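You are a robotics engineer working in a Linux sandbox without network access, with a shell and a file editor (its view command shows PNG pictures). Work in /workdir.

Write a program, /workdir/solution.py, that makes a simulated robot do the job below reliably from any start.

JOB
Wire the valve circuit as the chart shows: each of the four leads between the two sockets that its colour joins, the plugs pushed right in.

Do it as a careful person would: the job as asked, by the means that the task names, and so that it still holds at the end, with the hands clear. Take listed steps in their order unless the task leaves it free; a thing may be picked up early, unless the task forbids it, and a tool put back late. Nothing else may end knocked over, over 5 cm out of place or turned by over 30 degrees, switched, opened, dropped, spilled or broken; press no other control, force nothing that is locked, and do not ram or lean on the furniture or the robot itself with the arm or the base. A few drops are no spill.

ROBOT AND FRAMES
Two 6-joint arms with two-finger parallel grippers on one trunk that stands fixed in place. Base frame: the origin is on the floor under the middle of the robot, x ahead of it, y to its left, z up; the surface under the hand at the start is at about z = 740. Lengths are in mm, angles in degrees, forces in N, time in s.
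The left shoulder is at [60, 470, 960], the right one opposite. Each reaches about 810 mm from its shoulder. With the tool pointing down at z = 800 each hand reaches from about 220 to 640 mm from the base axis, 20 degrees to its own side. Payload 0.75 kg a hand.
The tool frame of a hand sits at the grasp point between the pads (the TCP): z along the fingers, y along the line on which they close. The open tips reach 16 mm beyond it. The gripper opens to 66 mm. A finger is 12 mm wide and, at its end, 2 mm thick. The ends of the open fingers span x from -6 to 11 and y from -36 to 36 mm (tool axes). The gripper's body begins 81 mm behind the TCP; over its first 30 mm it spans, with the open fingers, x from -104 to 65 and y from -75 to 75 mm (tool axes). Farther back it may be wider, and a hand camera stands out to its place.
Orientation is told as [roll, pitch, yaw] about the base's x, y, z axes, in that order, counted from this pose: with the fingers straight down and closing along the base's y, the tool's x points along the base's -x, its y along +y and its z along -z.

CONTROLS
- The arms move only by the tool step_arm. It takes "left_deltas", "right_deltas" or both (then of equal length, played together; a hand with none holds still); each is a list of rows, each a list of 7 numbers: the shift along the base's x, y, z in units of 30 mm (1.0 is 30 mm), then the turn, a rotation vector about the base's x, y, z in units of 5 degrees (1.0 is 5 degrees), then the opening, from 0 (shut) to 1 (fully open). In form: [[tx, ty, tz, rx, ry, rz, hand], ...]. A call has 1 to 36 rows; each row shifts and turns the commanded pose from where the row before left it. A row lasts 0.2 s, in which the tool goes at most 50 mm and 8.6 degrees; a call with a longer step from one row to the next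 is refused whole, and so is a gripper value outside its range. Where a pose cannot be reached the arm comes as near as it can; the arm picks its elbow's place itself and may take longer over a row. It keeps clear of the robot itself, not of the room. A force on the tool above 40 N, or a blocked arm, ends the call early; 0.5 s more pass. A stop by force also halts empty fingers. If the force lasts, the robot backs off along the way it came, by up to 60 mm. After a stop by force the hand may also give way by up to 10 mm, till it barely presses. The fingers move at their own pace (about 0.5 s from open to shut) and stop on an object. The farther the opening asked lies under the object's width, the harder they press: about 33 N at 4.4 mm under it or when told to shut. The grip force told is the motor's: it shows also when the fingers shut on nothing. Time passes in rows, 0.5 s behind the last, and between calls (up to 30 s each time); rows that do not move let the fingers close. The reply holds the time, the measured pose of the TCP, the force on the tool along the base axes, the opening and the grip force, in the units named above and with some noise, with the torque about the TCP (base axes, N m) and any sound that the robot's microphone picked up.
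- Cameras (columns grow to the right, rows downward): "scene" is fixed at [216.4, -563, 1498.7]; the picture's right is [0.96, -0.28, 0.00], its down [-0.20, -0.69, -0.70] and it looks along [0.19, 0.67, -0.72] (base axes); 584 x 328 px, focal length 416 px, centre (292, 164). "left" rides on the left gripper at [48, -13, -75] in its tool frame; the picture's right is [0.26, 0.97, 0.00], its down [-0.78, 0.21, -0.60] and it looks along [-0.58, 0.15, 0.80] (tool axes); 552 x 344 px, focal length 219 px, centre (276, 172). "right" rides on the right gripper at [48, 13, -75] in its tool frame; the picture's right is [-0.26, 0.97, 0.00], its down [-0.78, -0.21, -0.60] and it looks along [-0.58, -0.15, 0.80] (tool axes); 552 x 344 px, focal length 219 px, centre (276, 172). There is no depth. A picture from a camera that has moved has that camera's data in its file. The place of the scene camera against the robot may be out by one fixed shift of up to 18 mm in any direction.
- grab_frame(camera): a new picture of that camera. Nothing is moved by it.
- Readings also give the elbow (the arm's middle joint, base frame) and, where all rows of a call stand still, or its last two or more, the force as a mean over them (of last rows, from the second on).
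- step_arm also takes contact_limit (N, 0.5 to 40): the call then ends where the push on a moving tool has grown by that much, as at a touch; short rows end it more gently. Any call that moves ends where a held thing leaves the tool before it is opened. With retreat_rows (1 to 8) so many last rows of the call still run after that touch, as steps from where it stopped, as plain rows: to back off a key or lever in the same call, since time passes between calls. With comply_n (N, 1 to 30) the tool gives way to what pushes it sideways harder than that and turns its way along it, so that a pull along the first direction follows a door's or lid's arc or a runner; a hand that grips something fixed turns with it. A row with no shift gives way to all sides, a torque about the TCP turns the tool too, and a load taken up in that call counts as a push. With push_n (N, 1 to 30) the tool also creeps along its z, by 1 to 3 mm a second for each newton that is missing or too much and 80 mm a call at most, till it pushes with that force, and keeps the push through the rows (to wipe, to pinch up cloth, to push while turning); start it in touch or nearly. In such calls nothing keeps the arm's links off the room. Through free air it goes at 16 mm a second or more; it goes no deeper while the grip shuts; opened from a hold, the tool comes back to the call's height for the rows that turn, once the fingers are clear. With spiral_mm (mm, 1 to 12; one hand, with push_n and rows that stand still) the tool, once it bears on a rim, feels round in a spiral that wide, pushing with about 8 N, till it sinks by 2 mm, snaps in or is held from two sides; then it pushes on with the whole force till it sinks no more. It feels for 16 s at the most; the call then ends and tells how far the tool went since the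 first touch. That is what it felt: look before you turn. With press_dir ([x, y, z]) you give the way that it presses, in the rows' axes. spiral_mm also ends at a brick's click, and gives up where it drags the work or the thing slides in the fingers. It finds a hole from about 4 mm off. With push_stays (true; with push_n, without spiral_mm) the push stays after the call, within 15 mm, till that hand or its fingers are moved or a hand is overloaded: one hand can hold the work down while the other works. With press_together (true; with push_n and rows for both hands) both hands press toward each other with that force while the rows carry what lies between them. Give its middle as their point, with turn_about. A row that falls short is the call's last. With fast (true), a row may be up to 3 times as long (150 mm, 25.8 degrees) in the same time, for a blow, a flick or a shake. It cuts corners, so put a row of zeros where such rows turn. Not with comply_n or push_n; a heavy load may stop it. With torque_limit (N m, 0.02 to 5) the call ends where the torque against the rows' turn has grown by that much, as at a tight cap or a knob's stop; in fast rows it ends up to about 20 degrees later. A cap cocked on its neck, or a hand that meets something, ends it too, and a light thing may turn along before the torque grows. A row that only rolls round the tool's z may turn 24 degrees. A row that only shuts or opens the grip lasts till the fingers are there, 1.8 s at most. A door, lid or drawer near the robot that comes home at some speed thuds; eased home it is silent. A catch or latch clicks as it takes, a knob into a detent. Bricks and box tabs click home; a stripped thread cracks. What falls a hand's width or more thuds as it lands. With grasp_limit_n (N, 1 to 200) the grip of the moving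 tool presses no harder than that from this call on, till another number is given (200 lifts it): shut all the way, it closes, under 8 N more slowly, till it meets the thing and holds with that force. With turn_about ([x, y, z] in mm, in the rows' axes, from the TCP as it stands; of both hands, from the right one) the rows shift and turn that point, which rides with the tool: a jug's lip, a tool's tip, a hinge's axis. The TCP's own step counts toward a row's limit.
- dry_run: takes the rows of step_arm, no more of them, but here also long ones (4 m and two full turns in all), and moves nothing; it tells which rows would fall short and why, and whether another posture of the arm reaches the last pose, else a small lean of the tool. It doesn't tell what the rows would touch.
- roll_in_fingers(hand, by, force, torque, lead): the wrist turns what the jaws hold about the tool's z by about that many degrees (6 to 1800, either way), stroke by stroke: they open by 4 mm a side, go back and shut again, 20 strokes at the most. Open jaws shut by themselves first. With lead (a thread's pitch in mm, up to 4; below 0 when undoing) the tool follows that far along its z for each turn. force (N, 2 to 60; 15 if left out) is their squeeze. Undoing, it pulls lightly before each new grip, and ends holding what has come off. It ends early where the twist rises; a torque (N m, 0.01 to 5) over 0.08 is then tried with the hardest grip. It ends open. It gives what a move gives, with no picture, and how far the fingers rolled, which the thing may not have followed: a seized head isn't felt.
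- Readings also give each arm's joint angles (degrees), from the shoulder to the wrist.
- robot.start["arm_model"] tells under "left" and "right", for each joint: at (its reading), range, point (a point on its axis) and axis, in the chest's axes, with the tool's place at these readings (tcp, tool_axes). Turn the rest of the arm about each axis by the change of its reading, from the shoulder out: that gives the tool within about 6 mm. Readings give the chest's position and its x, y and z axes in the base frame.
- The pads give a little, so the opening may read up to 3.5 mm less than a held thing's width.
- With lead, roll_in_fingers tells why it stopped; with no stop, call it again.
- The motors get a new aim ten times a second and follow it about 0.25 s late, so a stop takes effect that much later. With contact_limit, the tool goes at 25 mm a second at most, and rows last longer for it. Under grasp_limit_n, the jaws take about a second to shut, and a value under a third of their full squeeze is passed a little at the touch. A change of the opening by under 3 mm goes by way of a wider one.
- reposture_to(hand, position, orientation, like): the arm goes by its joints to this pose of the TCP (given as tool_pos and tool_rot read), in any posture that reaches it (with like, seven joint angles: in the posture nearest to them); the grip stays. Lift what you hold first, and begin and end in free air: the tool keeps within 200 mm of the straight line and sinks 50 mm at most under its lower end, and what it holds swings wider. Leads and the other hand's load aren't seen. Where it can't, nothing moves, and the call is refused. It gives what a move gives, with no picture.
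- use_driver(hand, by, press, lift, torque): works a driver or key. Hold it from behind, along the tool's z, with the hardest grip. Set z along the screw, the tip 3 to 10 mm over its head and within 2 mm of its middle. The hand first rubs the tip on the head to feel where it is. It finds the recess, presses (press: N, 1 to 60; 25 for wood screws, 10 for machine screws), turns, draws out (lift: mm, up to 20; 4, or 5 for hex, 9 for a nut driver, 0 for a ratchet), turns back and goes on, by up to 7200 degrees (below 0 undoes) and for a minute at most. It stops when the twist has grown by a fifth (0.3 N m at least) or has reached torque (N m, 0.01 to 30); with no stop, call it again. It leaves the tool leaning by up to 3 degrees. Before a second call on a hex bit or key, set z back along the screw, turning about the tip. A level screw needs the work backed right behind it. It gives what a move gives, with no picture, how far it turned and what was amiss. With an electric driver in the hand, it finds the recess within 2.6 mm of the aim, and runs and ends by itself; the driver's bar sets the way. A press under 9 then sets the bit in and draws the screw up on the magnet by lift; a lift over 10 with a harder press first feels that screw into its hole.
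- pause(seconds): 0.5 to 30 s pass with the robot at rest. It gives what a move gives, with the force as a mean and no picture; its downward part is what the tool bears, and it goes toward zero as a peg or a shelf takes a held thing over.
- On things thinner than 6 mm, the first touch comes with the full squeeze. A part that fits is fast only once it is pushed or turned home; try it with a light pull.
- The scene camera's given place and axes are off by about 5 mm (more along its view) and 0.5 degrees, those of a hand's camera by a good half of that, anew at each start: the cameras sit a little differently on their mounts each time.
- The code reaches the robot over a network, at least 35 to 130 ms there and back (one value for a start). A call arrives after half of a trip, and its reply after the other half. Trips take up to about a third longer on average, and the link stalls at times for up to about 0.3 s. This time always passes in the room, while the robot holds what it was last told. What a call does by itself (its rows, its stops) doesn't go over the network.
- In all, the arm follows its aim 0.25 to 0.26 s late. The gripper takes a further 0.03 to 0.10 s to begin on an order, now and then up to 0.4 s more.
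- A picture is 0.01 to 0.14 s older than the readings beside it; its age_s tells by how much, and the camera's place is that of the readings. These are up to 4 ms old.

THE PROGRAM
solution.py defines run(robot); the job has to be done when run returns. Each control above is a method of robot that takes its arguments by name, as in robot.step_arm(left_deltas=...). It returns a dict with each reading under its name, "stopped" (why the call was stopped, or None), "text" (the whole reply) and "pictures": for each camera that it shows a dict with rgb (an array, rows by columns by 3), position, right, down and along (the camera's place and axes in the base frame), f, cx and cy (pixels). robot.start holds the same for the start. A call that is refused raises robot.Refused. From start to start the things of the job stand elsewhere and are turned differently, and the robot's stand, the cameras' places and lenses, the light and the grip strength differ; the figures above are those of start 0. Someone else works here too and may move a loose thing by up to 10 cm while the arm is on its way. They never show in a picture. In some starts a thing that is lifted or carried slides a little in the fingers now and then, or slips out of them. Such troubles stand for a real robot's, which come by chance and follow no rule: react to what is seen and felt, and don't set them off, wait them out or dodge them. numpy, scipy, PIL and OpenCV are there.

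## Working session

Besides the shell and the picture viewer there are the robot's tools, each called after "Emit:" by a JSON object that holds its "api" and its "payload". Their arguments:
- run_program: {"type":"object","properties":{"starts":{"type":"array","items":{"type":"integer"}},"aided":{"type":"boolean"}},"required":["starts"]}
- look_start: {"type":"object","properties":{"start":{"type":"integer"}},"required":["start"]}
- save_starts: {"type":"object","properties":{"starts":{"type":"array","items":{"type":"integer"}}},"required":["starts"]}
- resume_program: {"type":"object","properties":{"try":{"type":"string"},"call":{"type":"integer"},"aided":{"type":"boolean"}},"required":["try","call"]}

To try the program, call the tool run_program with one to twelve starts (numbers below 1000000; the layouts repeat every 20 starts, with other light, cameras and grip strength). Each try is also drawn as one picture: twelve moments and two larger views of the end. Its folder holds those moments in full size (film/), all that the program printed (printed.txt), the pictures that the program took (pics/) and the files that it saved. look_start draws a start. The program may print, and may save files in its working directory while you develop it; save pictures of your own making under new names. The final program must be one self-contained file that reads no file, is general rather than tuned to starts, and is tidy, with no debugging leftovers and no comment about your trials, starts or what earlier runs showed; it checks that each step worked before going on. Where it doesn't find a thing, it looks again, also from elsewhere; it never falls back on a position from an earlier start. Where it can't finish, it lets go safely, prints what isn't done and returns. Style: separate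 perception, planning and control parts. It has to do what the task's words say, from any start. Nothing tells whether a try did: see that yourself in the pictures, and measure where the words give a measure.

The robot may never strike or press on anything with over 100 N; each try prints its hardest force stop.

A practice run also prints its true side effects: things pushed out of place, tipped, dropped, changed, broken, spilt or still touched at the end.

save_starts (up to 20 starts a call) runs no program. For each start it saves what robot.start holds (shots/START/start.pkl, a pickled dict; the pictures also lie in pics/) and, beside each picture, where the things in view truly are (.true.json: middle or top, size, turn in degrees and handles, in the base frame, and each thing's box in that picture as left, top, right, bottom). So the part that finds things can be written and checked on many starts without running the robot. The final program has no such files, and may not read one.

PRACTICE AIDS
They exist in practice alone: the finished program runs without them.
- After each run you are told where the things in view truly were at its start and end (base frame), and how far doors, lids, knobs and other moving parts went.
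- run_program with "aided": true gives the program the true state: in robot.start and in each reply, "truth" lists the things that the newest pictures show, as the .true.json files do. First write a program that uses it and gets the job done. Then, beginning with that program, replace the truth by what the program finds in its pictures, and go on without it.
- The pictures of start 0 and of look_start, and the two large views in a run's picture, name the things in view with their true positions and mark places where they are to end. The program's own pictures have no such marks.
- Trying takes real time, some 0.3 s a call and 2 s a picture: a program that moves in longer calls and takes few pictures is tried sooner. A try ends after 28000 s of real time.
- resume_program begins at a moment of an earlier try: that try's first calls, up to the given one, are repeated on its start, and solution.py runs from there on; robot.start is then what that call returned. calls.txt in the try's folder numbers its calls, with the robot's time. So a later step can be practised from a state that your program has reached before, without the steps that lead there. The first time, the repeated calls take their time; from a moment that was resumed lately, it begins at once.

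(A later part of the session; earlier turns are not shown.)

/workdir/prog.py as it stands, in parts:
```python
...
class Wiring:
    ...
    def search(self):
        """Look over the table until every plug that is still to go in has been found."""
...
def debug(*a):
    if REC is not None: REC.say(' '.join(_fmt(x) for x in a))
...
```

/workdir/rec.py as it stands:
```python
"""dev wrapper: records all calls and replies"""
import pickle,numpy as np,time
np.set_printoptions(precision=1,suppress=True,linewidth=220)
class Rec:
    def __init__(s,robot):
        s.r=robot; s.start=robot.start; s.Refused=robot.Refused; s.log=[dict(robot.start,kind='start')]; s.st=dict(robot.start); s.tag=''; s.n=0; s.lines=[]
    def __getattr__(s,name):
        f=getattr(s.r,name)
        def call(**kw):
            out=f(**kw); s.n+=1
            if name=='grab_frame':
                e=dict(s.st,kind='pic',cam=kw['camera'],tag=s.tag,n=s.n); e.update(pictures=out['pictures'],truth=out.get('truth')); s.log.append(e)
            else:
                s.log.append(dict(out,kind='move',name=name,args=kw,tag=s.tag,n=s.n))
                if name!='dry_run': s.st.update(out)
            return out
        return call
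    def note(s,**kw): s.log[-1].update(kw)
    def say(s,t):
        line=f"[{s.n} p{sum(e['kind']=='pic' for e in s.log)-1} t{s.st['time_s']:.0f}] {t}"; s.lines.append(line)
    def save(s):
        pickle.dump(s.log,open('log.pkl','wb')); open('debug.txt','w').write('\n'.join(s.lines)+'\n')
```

```bash
cd /workdir && python3 - <<'EOF'
import glob,re
import numpy as np
for f in sorted(glob.glob('runs/0[12][0-9]_*/debug.txt')):
    if int(f[5:8])<16: continue
    out=[]
    for l in open(f):
        m=re.search(r'\[(\d+) (p\d+).*held \[(.*)\] (\S+)',l)
        if m:
            v=np.array(m[3].split(),float)
            if abs(v[0])>3 or abs(v[2])>3 or abs(v[4])>4.5 or float(m[4])<0.28: out.append(f'{m[2]} {v[[0,2,4]]} {m[4]}')
    if out: print(f[5:-10],'; '.join(out))
EOF
grep -h -i "stopped" runs/0*/printed.txt | sort | uniq -c | cut -c1-170
```

```text
016_start1 p28 [-0.  -0.4 -5.8] 0.52; p65 [ 3.4 -7.4  2.3] 0.41; p66 [ 2.5 -3.7 -0.9] 0.58
016_start4 p27 [-4.4  1.2 -3.6] 0.49; p34 [1.2 1.1 9.3] 0.44
017_start4 p62 [-0.7 -0.6 -4.6] 0.48
019_start16 p61 [-0.2 -2.9  7.7] 0.35
019_start17 p10 [-0.5 -0.9 -4.6] 0.43; p16 [-1.4 -1.2 -6.1] 0.42; p18 [ 4.7 -0.4 11.4] 0.40
019_start5 p27 [1.6 1.2 1.1] 0.14
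019_start8 p71 [0.4 0.1 6.7] 0.43
020_start21 p71 [-0.3 -1.7 -4.6] 0.40
      1  l cmd [395.  70. 735.] [  0. -25.  18.] at [394.5  76.1 754.4] [  0.2 -25.8  17.3] F [0.4 1.  1. ] op 32.7 0.1 stopped in row 6 (left hand): the force on the too
      1 Setback: the left arm was stopped: stopped in row 13 (left hand): the force on the tool passed its limit at 40 N (the readings are from after the stop); the comma
      1 Setback: the left arm was stopped: stopped in row 15 (left hand): the arm was blocked; the commanded pose is now the measured one.
      1 Setback: the left arm was stopped: stopped in row 9 (left hand): the arm was blocked; the commanded pose is now the measured one.
      3 Setback: the right arm was stopped: stopped in row 1 (right hand): the force on the tool passed its limit at 40 N (the readings are from after the stop); the comm
      1 Setback: the right arm was stopped: stopped in row 5 (right hand): the arm was blocked; the commanded pose is now the measured one.
      1 Setback: the right arm was stopped: stopped in row 8 (right hand): the arm was blocked; the commanded pose is now the measured one.
      1 ['stopped', 'text', 'taken', 'truth', 'pictures'] 1.2602183818817139 taken
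      1 ['stopped', 'text', 'time_s', 'left_tool_pos', 'left_tool_rot', 'left_wrist_force', 'left_torque', 'left_opening', 'left_grip_force', 'left_joint angles', 'left_e
      1 spiral -4 4 tip [ 24.6 -10.4   0.4] F [-15.5   1.7   2.3] [0.1, 0.0, 0.11] t 143.8 stopped in row 4 (left hand): the force on the tool passed its limit at 40 N (t
      1 spiral 0 -5 tip [22.5 -8.  -8.5] F [-14.9   4.    1.5] [0.02, 0.03, 0.02] t 116.1 stopped in row 4 (left hand): the force on the tool passed its limit at 40 N (th
      1 spiral 0 0 tip [ 22.6 -11.9  -9.8] F [-12.1   6.4   2.2] [0.05, 0.01, 0.07] t 56.3 stopped in row 4 (left hand): the force on the tool passed its limit at 43 N (t
      1 spiral tip [  7.7 -11.9  -6.5] F [-15.1   3.1  -0.8] [0.03, -0.03, 0.01] stopped in row 4 (left hand): it sank and bears again, or is held from two sides; the com
      1 stopped in row 6 (left hand): the force on the tool changed by as much as was asked; the commanded pose now lies on the row's line, as far along as the tool got
      1 touch [ 0.8  0.   0.3 -0.5 -0.3  0.3] [ 0.7 -2.2  2.1] stopped in row 5 (left hand): the force on the tool changed by as much as was asked; the commanded pose now
      1 touch [-0.3 -0.5  0.   0.2  0.2 -0.1] [ 2.1 -2.2  1.7] stopped in row 5 (left hand): the force on the tool changed by as much as was asked; the commanded pose now
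      1 touch [-1.3  2.1  1.6 -0.3 -0.1 -0.4] [-0.1 -0.4  3. ] stopped in row 4 (left hand): the force on the tool changed by as much as was asked; the commanded pose now
      1 touch [-1.8  2.4 -0.2 -0.2  0.2 -0.4] [ 0.  -0.5  3. ] stopped in row 4 (left hand): the force on the tool changed by as much as was asked; the commanded pose now
      1 {'stopped': None, 'text': 'left hand would fall short: row 1 (row 1: joint 2 at its end (1 is at the shoulder); short by 204.0 mm and 0.0 degrees; no clear postur
```

```bash
cd /workdir && python3 -c "import scipy,numpy,cv2;print(scipy.__version__,numpy.__version__,cv2.__version__)"; python3 - <<'EOF'
import glob,re,collections
import numpy as np
D=collections.defaultdict(list); none=[]
for f in sorted(glob.glob('runs/0[12][0-9]_*/debug.txt')):
    if int(f[5:8])<18: continue
    for l in open(f):
        m=re.search(r'\[(\d+) (p\d+).*depth (\d) (\w+) (\S+)',l)
        if m:
            if m[5]=='None': none.append((f[5:-10],m[2],m[3]))
            else: D[m[4]].append(float(m[5]))
for k,v in D.items(): print(k,len(v),np.percentile(v,[0,2,5,25,50,75,100]).round(1))
print(none)
EOF
```

```text
1.16.1 2.3.5 4.12.0
red 99 [11.4 15.6 15.7 16.7 16.9 17.  17.3]
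green 99 [12.8 16.  16.3 16.7 16.8 17.  17.4]
blue 99 [14.5 15.5 15.8 16.6 16.8 17.  17.3]
black 98 [11.6 14.5 15.7 16.2 16.4 16.6 17. ]
[('020_start22', 'p35', '5'), ('020_start22', 'p36', '5')]
```

```bash
cd /workdir && ls -la && wc -l src/* && cat build.py
```

```text
total 964
drwxr-xr-x 12 agent agent   4096 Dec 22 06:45 .
drwxr-xr-x 22 root  root    4096 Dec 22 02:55 ..
drwxr-xr-x  2 agent agent   4096 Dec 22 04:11 __pycache__
-rw-r--r--  1 agent agent   1103 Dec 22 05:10 build.py
-rwxr-xr-x  1 agent agent    238 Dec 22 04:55 dbg.sh
-rw-r--r--  1 agent agent   2121 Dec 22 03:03 dev.py
-rw-r--r--  1 agent agent   4848 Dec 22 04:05 exp12.py
-rw-r--r--  1 agent agent   4836 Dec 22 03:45 exp9.py
-rw-r--r--  1 agent agent 565929 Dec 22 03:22 fits.pkl
-rw-r--r--  1 agent agent   1306 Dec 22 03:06 kin.py
-rw-r--r--  1 agent agent   2812 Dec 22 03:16 meas.py
-rw-r--r--  1 agent agent   2891 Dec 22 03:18 meas2.py
-rw-r--r--  1 agent agent    644 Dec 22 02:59 montage.py
-rw-r--r--  1 agent agent   9379 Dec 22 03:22 o.txt
drwxr-xr-x  2 agent agent   4096 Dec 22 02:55 pics
-rw-r--r--  1 agent agent    846 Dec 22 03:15 pics.py
-rw-r--r--  1 agent agent  88443 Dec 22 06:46 prog.py
-rw-r--r--  1 agent agent   1127 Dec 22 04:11 rec.py
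-rw-r--r--  1 agent agent    750 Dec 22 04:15 replay.py
drwxr-xr-x 49 agent agent   4096 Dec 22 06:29 runs
drwxr-xr-x 22 agent agent   4096 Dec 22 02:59 shots
-rw-r--r--  1 agent agent  88758 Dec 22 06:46 solution.py
drwxr-xr-x  2 agent agent   4096 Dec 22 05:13 src
drwxr-xr-x  2 agent agent   4096 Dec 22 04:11 src_v1
drwxr-xr-x  2 agent agent   4096 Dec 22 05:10 src_v2
drwxr-xr-x  2 agent agent   4096 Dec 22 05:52 src_v3
drwxr-xr-x  3 agent agent   4096 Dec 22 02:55 start0
-rw-r--r--  1 agent agent    522 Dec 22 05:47 t_black.py
-rw-r--r--  1 agent agent   1609 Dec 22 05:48 t_black2.py
-rw-r--r--  1 agent agent   1347 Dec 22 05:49 t_black3.py
-rw-r--r--  1 agent agent    379 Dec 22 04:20 t_chart.py
-rw-r--r--  1 agent agent   1272 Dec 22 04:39 t_dep.py
-rw-r--r--  1 agent agent   2047 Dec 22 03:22 t_err.py
-rw-r--r--  1 agent agent   1112 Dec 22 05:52 t_find.py
-rw-r--r--  1 agent agent   1722 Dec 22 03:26 t_fing.py
-rw-r--r--  1 agent agent   1088 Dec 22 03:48 t_fing2.py
-rw-r--r--  1 agent agent   2449 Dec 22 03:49 t_fing3.py
-rw-r--r--  1 agent agent    539 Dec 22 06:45 t_force.py
-rw-r--r--  1 agent agent   1522 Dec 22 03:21 t_geo.py
-rw-r--r--  1 agent agent   1460 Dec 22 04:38 t_held.py
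-rw-r--r--  1 agent agent   1122 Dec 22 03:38 t_k.py
-rw-r--r--  1 agent agent    291 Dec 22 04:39 t_mask.py
-rw-r--r--  1 agent agent   1079 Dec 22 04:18 t_match.py
-rw-r--r--  1 agent agent   1437 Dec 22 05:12 t_order.py
-rw-r--r--  1 agent agent   2110 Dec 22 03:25 t_plug.py
-rw-r--r--  1 agent agent   1463 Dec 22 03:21 t_rail.py
-rw-r--r--  1 agent agent    884 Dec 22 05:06 t_reach.py
-rw-r--r--  1 agent agent   1657 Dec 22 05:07 t_seat.py
-rw-r--r--  1 agent agent    648 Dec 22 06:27 t_seat2.py
-rw-r--r--  1 agent agent   1880 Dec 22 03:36 t_shape.py
-rw-r--r--  1 agent agent   2411 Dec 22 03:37 t_shape2.py
-rw-r--r--  1 agent agent   2574 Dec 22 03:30 t_stiff.py
-rw-r--r--  1 agent agent    482 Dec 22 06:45 t_tips.py
-rw-r--r--  1 agent agent    806 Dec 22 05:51 t_top.py
-rw-r--r--  1 agent agent   1399 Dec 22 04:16 t_view.py
-rw-r--r--  1 agent agent    577 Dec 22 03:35 t_z.py
drwxr-xr-x  2 agent agent   4096 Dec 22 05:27 view
   48 src/a_head.py
   71 src/b_geom.py
  243 src/c_vis.py
  301 src/d_plug.py
   61 src/d_seen.py
  118 src/e_model.py
  389 src/f_plan.py
  157 src/g_arm.py
  394 src/h_job.py
 1782 total
import glob,sys,re
def source(): return ''.join(open(f).read() for f in sorted(glob.glob('/workdir/src/*.py')))
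DEV='''

# ---- DEV
REC=None
def _fmt(a):
    if isinstance(a,(list,tuple)): return '('+' '.join(_fmt(x) for x in a)+')'
    if isinstance(a,(float,np.floating)): return '%.2f'%a
    return str(a)
def debug(*a):
    if REC is not None: REC.say(' '.join(_fmt(x) for x in a))
def record(view):
    if REC is not None: REC.note(camera=(view.camera.R,view.camera.p),tool=(view.tool.R,view.tool.p),ground=view.ground,on_rail=view.on_rail)
    return view
'''
SOL='''import sys; sys.path.insert(0,'/workdir')
import traceback
from rec import Rec
%s
_run=run
def run(robot):
    global REC
    REC=Rec(robot)
    try: _run(REC)
    except Exception: traceback.print_exc(file=sys.stdout); REC.say(traceback.format_exc())
    REC.save()
'''
if __name__=='__main__':
    open('/workdir/prog.py','w').write(source()+DEV)
    if 'dev' in sys.argv: open('/workdir/solution.py','w').write(SOL%(source().replace('print(f"Setback: {reason}.")','print(f"Setback: {reason}."); debug("SETBACK",reason)')+DEV))
```

```bash
cd /workdir && cat src/a_head.py src/b_geom.py src/c_vis.py
```

```text
"""Wire the valve circuit: plug each lead into the two sockets that the chart gives for its colour.

The file has four parts: geometry, perception, planning and control. Lengths are in mm, angles in degrees.
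Unless said otherwise, poses are in the rail's frame. It lies in the modules' fronts, in the middle of the
row of sockets, with x into the fronts, y to the left and z up.
"""
import contextlib
import itertools
from collections import Counter
from dataclasses import dataclass
from functools import cached_property

import cv2
import numpy as np
from scipy import ndimage
from scipy.linalg import block_diag
from scipy.optimize import nnls
from scipy.spatial import KDTree
from scipy.spatial.transform import Rotation

# ======================================================================================
# Geometry
# ======================================================================================

SIDES = {"left": 1, "right": -1}
FULL_OPENING = 66.0
TOOL_DOWN = np.diag([-1.0, 1.0, -1.0])
# Sections through a finger, in the tool's frame: z, least and greatest x, least and greatest y outside the pad.
FINGER = ((16.0, -2.1, 7.8, 0.0, 1.8), (-29.6, -17.3, 17.0, 4.2, 21.8),
          (-43.0, -21.0, 24.0, 5.8, 35.0), (-55.0, -24.0, 20.0, 6.8, 35.0), (-81.0, -30.0, 12.0, 8.5, 26.0))
PAD = np.array([2.6, 0.0, 10.5])

TABLE_HEIGHT = 740.0    # in the base frame
TABLE_Z = -40.0
FORWARD, LEFT, UP = np.eye(3)
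MODULE_Y = 124.0 * np.array([1.5, 0.5, -0.5, -1.5])
SOCKET_Y = (MODULE_Y[:, None] + 51.6 * np.array([0.5, -0.5])).ravel()
SOCKETS = np.column_stack([np.zeros(8), SOCKET_Y, np.zeros(8)])
SOCKET_RADIUS = 8.25
FACE_DEPTH, FACE_HALF_WIDTH, FACE_TOP, FACE_BOTTOM = 0.4, 54.4, 36.5, -32.3

# A plug's frame lies in the middle of its body, with x toward the pin. Parts are (x, radius) rings.
PLUG_RADIUS, BODY_END, PIN_LENGTH = 6.0, 16.0, 16.0
PIN_TIP = np.array([BODY_END + PIN_LENGTH, 0.0, 0.0])
PLUG_BODY = ((-BODY_END, 5.2), (-15.2, 6.1), (15.0, PLUG_RADIUS), (BODY_END, 5.0))
PLUG_SLEEVE = ((-26.2, 2.6), (-BODY_END, 4.0))
LYING_Z, LEAD_Z = TABLE_Z + 6.5, TABLE_Z + 2.5    # of a plug and of its lead on the table
COLOURS = ("red", "black", "blue", "green")


def rotation(vector):
    """Matrix of a rotation vector."""
    return Rotation.from_rotvec(vector, degrees=True).as_matrix()


def rotation_vector(matrix):
    return Rotation.from_matrix(matrix).as_rotvec(degrees=True)


def unit(vectors):
    return vectors / np.maximum(np.linalg.norm(vectors, axis=-1, keepdims=True), 1e-9)


@dataclass(eq=False)
class Pose:
    R: np.ndarray
    p: np.ndarray

    def __matmul__(self, other):
        return Pose(self.R @ other.R, self.R @ other.p + self.p)

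    def __call__(self, points):
        return np.asarray(points) @ self.R.T + self.p

    def inverse(self):
        return Pose(self.R.T, -self.R.T @ self.p)

    def shifted(self, offset):
        return Pose(self.R, self.p + offset)

    def moved(self, step):
        """Shifted by step[:3] and turned about its own origin by step[3:], in the outer axes."""
        return Pose(rotation(step[3:]) @ self.R, self.p + step[:3])

    def step_to(self, other):
        return np.r_[other.p - self.p, rotation_vector(other.R @ self.R.T)]

    @property
    def heading(self):
        return np.degrees(np.arctan2(self.R[1, 0], self.R[0, 0]))


IDENTITY = Pose(np.eye(3), np.zeros(3))


def tool_pose(position, angles):
    """Pose of a tool from its place and [roll, pitch, yaw]."""
    return Pose(Rotation.from_euler("xyz", angles, degrees=True).as_matrix() @ TOOL_DOWN, np.array(position, float))


def finger_sections(opening):
    """Corners of the two fingers' sections in the tool's frame: (finger, section, corner, xyz)."""
    return np.array([[[(x, side * (opening / 2 + y), z) for x in (x0, x1) for y in (y0, y1)]
                      for z, x0, x1, y0, y1 in FINGER] for side in (1, -1)])


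def plug_rings(part):
    angles = np.linspace(0, 2 * np.pi, 28, endpoint=False)
    return np.concatenate([np.column_stack([np.full(28, x), r * np.cos(angles), r * np.sin(angles)]) for x, r in part])


def lying_plug(x, y, yaw):
    """A plug on the table; with arrays for x and y, many at once."""
    return Pose(rotation([0, 0, yaw]), np.stack(np.broadcast_arrays(x, y, LYING_Z), axis=-1))


def plug_in_socket(socket, depth=PIN_LENGTH, roll=0.0):
    """A plug in line with a socket, its pin that deep in it."""
    return Pose(rotation([roll, 0, 0]), SOCKETS[socket] + depth * FORWARD - PIN_TIP)

# ======================================================================================
# Perception
# ======================================================================================

class Picture:
    """One camera picture. Pixel coordinates are array indices (column, row)."""

    def __init__(self, data):
        self.rgb = data["rgb"].astype(np.float32)
        self.f = data["f"]
        self.centre = np.array([data["cx"], data["cy"]]) - 0.5
        axes = np.column_stack([data["right"], data["down"], data["along"]])
        self.read_pose = Pose(Rotation.from_matrix(axes).as_matrix(), np.array(data["position"], float))
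        self.hidden = np.zeros(self.rgb.shape[:2], np.float32)

    def project(self, camera, points):
        local = (points - camera.p) @ camera.R
        return self.f * local[..., :2] / np.maximum(local[..., 2:], 1.0) + self.centre

    def on_level(self, camera, pixels, z):
        """Where the pixels' rays meet the level z."""
        rays = np.concatenate([(pixels - self.centre) / self.f, np.ones_like(pixels[..., :1])], axis=-1) @ camera.R.T
        return camera.p + rays * ((z - camera.p[2]) / np.minimum(rays[..., 2:], -1e-3))

    def pose_jacobian(self, camera, points, pivot=None):
        """Change of the points' pixels, (n, 2, 6), as the camera shifts and turns about the pivot or itself."""
        offset = points - (camera.p if pivot is None else pivot)
        local = (points - camera.p) @ camera.R
        depth = np.maximum(local[:, 2], 1.0)
        lens = np.zeros((len(points), 2, 3))
        lens[:, 0, 0] = lens[:, 1, 1] = 1.0
        lens[:, :, 2] = -local[:, :2] / depth[:, None]
        by_point = lens @ camera.R.T * (self.f / depth)[:, None, None]
        return np.concatenate([-by_point, np.radians(np.cross(by_point, offset[:, None]))], axis=2)

    def sample(self, pixels, image=None, outside=0.0):
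        image = self.rgb if image is None else image
        flat = np.clip(pixels, -1e4, 1e4).astype(np.float32).reshape(-1, pixels.shape[-2], 2)
        values = cv2.remap(image, flat, None, cv2.INTER_LINEAR, borderValue=(outside,) * 3)
        return values.reshape(pixels.shape[:-1] + image.shape[2:])

    def hide_fingers(self, mount, opening):
        """Mark the dark pixels where the fingers should be; mount is the camera in the tool's frame."""
        shape = np.zeros(self.hidden.shape, np.uint8)
        for finger in finger_sections(opening):
            for near, far in zip(finger, finger[1:]):
                cv2.fillConvexPoly(shape, np.round(hull_of(self, mount, np.vstack([near, far]))).astype(np.int32), 1)
        shape = cv2.dilate(shape, np.ones((5, 5)))
        dark = (self.rgb.max(axis=2) < 95) & (np.ptp(self.rgb, axis=2) < 30)
        self.hidden = cv2.morphologyEx(shape * dark, cv2.MORPH_OPEN, np.ones((5, 5))).astype(np.float32)

    def shows(self, pixels):
        """Which pixels lie in the picture and not behind the hand's own fingers."""
        return self.sample(pixels, self.hidden, outside=1.0) < 0.01


def find_edges(picture, pixels, normals, reach, accept):
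    """Along each normal, the offset of the strongest edge whose two sides pass accept(inner, outer)."""
    half = int(np.ceil(2 * reach)) + 1
    offsets = 0.5 * np.arange(-half - 5, half + 6)
    line = pixels[:, None] + normals[:, None] * offsets[:, None]
    colours = ndimage.gaussian_filter1d(picture.sample(line), 0.8, axis=1)
    shown = picture.shows(line)
    slope = np.linalg.norm(colours[:, 6:-4] - colours[:, 4:-6], axis=2)
    usable = accept(colours[:, :-10], colours[:, 10:]) & shown[:, :-10] & shown[:, 10:]
    peak = (slope[:, 1:-1] >= slope[:, :-2]) & (slope[:, 1:-1] > slope[:, 2:]) & usable[:, 1:-1]
    middle = offsets[6:-6]
    score = np.where(peak, slope[:, 1:-1] * np.exp(-0.7 * (middle / reach) ** 2), 0.0)
    best, rows = score.argmax(axis=1), np.arange(len(pixels))
    before, at, after = (slope[rows, best + k] for k in range(3))
    shift = 0.25 * (after - before) / np.maximum(2 * at - before - after, 1e-6)
    return middle[best] + np.clip(shift, -0.25, 0.25), score[rows, best] > 3.0


def outward_normals(pixels, along, outward):
    """Unit normals of an outline in the picture, from neighbours along it and just outside it."""
    tangent = unit(along - pixels)
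    normals = np.column_stack([tangent[:, 1], -tangent[:, 0]])
    return normals * np.sign(((outward - pixels) * normals).sum(axis=1))[:, None]


def face_grid(y, z):
    yy, zz = np.meshgrid(y, z)
    return np.stack([np.zeros_like(yy), yy, zz], axis=-1)


SPOT_NOISE = 1.2    # pixels


def socket_candidates(picture, camera):
    """Pixels of round dark spots of a socket's size near the row; camera is in the rail's frame."""
    pixels = picture.project(camera, face_grid(np.arange(-420.0, 420.0), np.arange(-100.0, 100.0)))
    bright = cv2.GaussianBlur(picture.sample(pixels).max(axis=2), (0, 0), 0.8)

    def ring(radius, count):
        angles = np.linspace(0, 2 * np.pi, count, endpoint=False)
        return [np.roll(bright, (round(radius * np.sin(a)), round(radius * np.cos(a))), (0, 1)) for a in angles]

    around = np.min(ring(11.5, 16), axis=0)
    spot = np.max(ring(5.2, 8) + [0.8 * bright], axis=0)
    score = cv2.GaussianBlur((around - spot) / (around + 25.0), (0, 0), 1.0)
    peaks = (score > 0.13) & (score == ndimage.maximum_filter(score, 15)) & picture.shows(pixels)
    return pixels[peaks][np.argsort(-score[peaks])[:14]]


def fit_to_sockets(picture, prior, spread, sockets, pixels):
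    """Camera pose that puts the given sockets on the given pixels, its covariance and its cost."""
    camera, weight = prior, np.linalg.inv(spread)
    for _ in range(3):
        jacobian = picture.pose_jacobian(camera, SOCKETS[sockets]).reshape(-1, 6) / SPOT_NOISE
        miss = (pixels - picture.project(camera, SOCKETS[sockets])).ravel() / SPOT_NOISE
        covariance = np.linalg.inv(weight + jacobian.T @ jacobian)
        camera = camera.moved(covariance @ (jacobian.T @ miss + weight @ camera.step_to(prior)))
        if camera.p[0] > -20 or ((SOCKETS[sockets] - camera.p) @ camera.R[:, 2]).min() < 20:
            return prior, spread, np.inf
    miss = (pixels - picture.project(camera, SOCKETS[sockets])).ravel() / SPOT_NOISE
    away = prior.step_to(camera)
    return camera, covariance, miss @ miss + away @ weight @ away


def match_sockets(picture, prior, spread):
    """Rough camera pose from the dark spots that best fit the row of sockets, or None."""
    spots = socket_candidates(picture, prior)

    def surprise(camera, covariance):
        """Squared distance of each spot from each socket, in standard deviations."""
        jacobian = picture.pose_jacobian(camera, SOCKETS)
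        gate = np.linalg.inv(jacobian @ covariance @ jacobian.transpose(0, 2, 1) + SPOT_NOISE ** 2 * np.eye(2))
        gaps = spots[:, None] - picture.project(camera, SOCKETS)
        return np.einsum("ski,kij,skj->sk", gaps, gate, gaps)

    best, best_score = None, 8.0
    for (a, i), (b, j) in itertools.permutations(np.argwhere(surprise(prior, spread) < 25), 2):
        chosen, sockets = [a, b], [i, j]
        while a != b and 0 < j - i < 3:
            camera, covariance, cost = fit_to_sockets(picture, prior, spread, sockets, spots[chosen])
            if 12 * len(sockets) - cost > best_score:
                best, best_score = camera, 12 * len(sockets) - cost
            others = surprise(camera, covariance)
            others[chosen] = others[:, sockets] = np.inf
            if cost > 40 or others.min() > 12:
                break
            spot, socket = np.unravel_index(others.argmin(), others.shape)
            chosen, sockets = chosen + [spot], sockets + [socket]
    return best


def rail_outline():
    """Points on the sockets' rims and the fronts' borders: place, way outward, module, socket or -1."""
    rows = []
    for k, socket in enumerate(SOCKETS):
        for angle in np.linspace(0, 2 * np.pi, 20, endpoint=False):
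            out = np.array([0, np.cos(angle), np.sin(angle)])
            rows.append((socket + SOCKET_RADIUS * out, out, k // 2, k))
    for m, middle in enumerate(MODULE_Y):
        for y in middle + np.linspace(-50, 50, 16):
            rows += [([FACE_DEPTH, y, FACE_TOP], [0, 0, 1], m, -1), ([FACE_DEPTH, y, FACE_BOTTOM], [0, 0, -1], m, -1)]
        for z, side in itertools.product(np.linspace(-27, 31, 10), (1, -1)):
            rows.append(([FACE_DEPTH, middle + side * FACE_HALF_WIDTH, z], [0, side, 0], m, -1))
    return tuple(np.array(column) for column in zip(*rows))


RAIL_POINTS, RAIL_OUTWARD, RAIL_MODULE, RAIL_SOCKET = rail_outline()


def face_colours(picture, camera):
    """Ground colour of each module's front; NaN where too little of it shows."""
    colours = np.full((4, 3), np.nan)
    for m, middle in enumerate(MODULE_Y):
        pixels = picture.project(camera, face_grid(middle + np.linspace(-48, 48, 33), np.linspace(-27, 31, 20)))
        values = picture.sample(pixels)[picture.shows(pixels)]
        values = values[values.max(axis=1) > 85]
        if len(values) >= 20:
            colours[m] = np.median(values, axis=0)
    return colours


def like_colour(colours, wanted, tolerance):
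    """True where colours have the wanted hue and roughly its brightness."""
    level = colours.sum(axis=-1) / wanted.sum(axis=-1)
    hue = np.linalg.norm(unit(colours) - unit(wanted), axis=-1)
    return (hue < tolerance) & (level > 0.6) & (level < 1.5)


@dataclass
class RailFit:
    camera: Pose              # in the rail's frame
    measured: Pose            # the same, from this picture alone
    covariance: np.ndarray    # of the measured pose
    whole: bool               # whether both end modules show, so that no module is taken for another
    edges: int


def track_rail(picture, prior, spread, start, taken):
    """Camera pose in the rail's frame from the outlines of the sockets and the fronts, or None.

    The search begins at the pose start; taken are the sockets whose rims lie partly behind a plug.
    """
    camera = start
    free = ~np.isin(RAIL_SOCKET, list(taken)) | (RAIL_OUTWARD[:, 2] > 0.4)
    blur = np.zeros(2)    # how far the lens moves the borders and the rims outward, in pixels
    weight = np.linalg.inv(block_diag(spread, 0.25 ** 2 * np.eye(2)))
    on_socket = (RAIL_SOCKET >= 0)[:, None]
    for widest in (7.0, 4.0, 2.5, 2.0, 1.5):
        face = face_colours(picture, camera)[RAIL_MODULE][:, None]

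        def accept(inner, outer):
            rim = like_colour(outer, face, 0.16) & (inner.max(axis=2) < 0.72 * outer.max(axis=2))
            border = like_colour(inner, face, 0.13) & (np.linalg.norm(outer - inner, axis=2) > 22)
            return np.where(on_socket, rim, border)

        pixels = picture.project(camera, RAIL_POINTS)
        normals = outward_normals(pixels, picture.project(camera, RAIL_POINTS + np.cross([1, 0, 0], RAIL_OUTWARD)),
                                  picture.project(camera, RAIL_POINTS + RAIL_OUTWARD))
        offsets, found = find_edges(picture, pixels, normals, widest, accept)
        found &= free
        if found.sum() < 25:
            return None
        points, normals = RAIL_POINTS[found], normals[found]
        edges = pixels[found] + normals * offsets[found, None]
        rim, bottom = RAIL_SOCKET[found] >= 0, RAIL_OUTWARD[found, 2] < -0.5
        noise = np.where(rim, 0.35, np.where(bottom, 0.6, 1.0))
        for _ in range(4):
            miss = ((edges - picture.project(camera, points)) * normals).sum(axis=1) - blur[1 * rim]
            trust = 1 / (1 + (miss / (0.35 * widest)) ** 2) ** 2 / noise ** 2
            jacobian = np.einsum("ni,nij->nj", normals, picture.pose_jacobian(camera, points))
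            jacobian = np.column_stack([jacobian, ~rim, rim])
            covariance = np.linalg.inv(weight + jacobian.T * trust @ jacobian)
            step = covariance @ (jacobian.T @ (trust * miss) + weight @ np.r_[camera.step_to(prior), -blur])
            camera, blur = camera.moved(step[:6]), blur + step[6:]
    good = np.abs(miss) < 0.8
    rims = np.bincount(RAIL_SOCKET[found][good] + 1, minlength=9)[1:] / 20
    if good.mean() < 0.6 or good.sum() < 25:
        return None
    # The pose that the picture alone asks for, so that the prior is not counted twice.
    information = jacobian.T * trust @ jacobian + block_diag(np.diag([1e-4] * 3 + [1e-3] * 3), weight[6:, 6:])
    alone = np.linalg.inv(information)
    step = alone @ (jacobian.T @ (trust * miss) - np.r_[np.zeros(6), weight[6:, 6:] @ blur])
    fit = RailFit(camera, camera.moved(step[:6]), alone[:6, :6], min(rims[:2].max(), rims[-2:].max()) > 0.4, int(good.sum()))
    fit.debug = (np.flatnonzero(found), edges, miss)
    return fit
```

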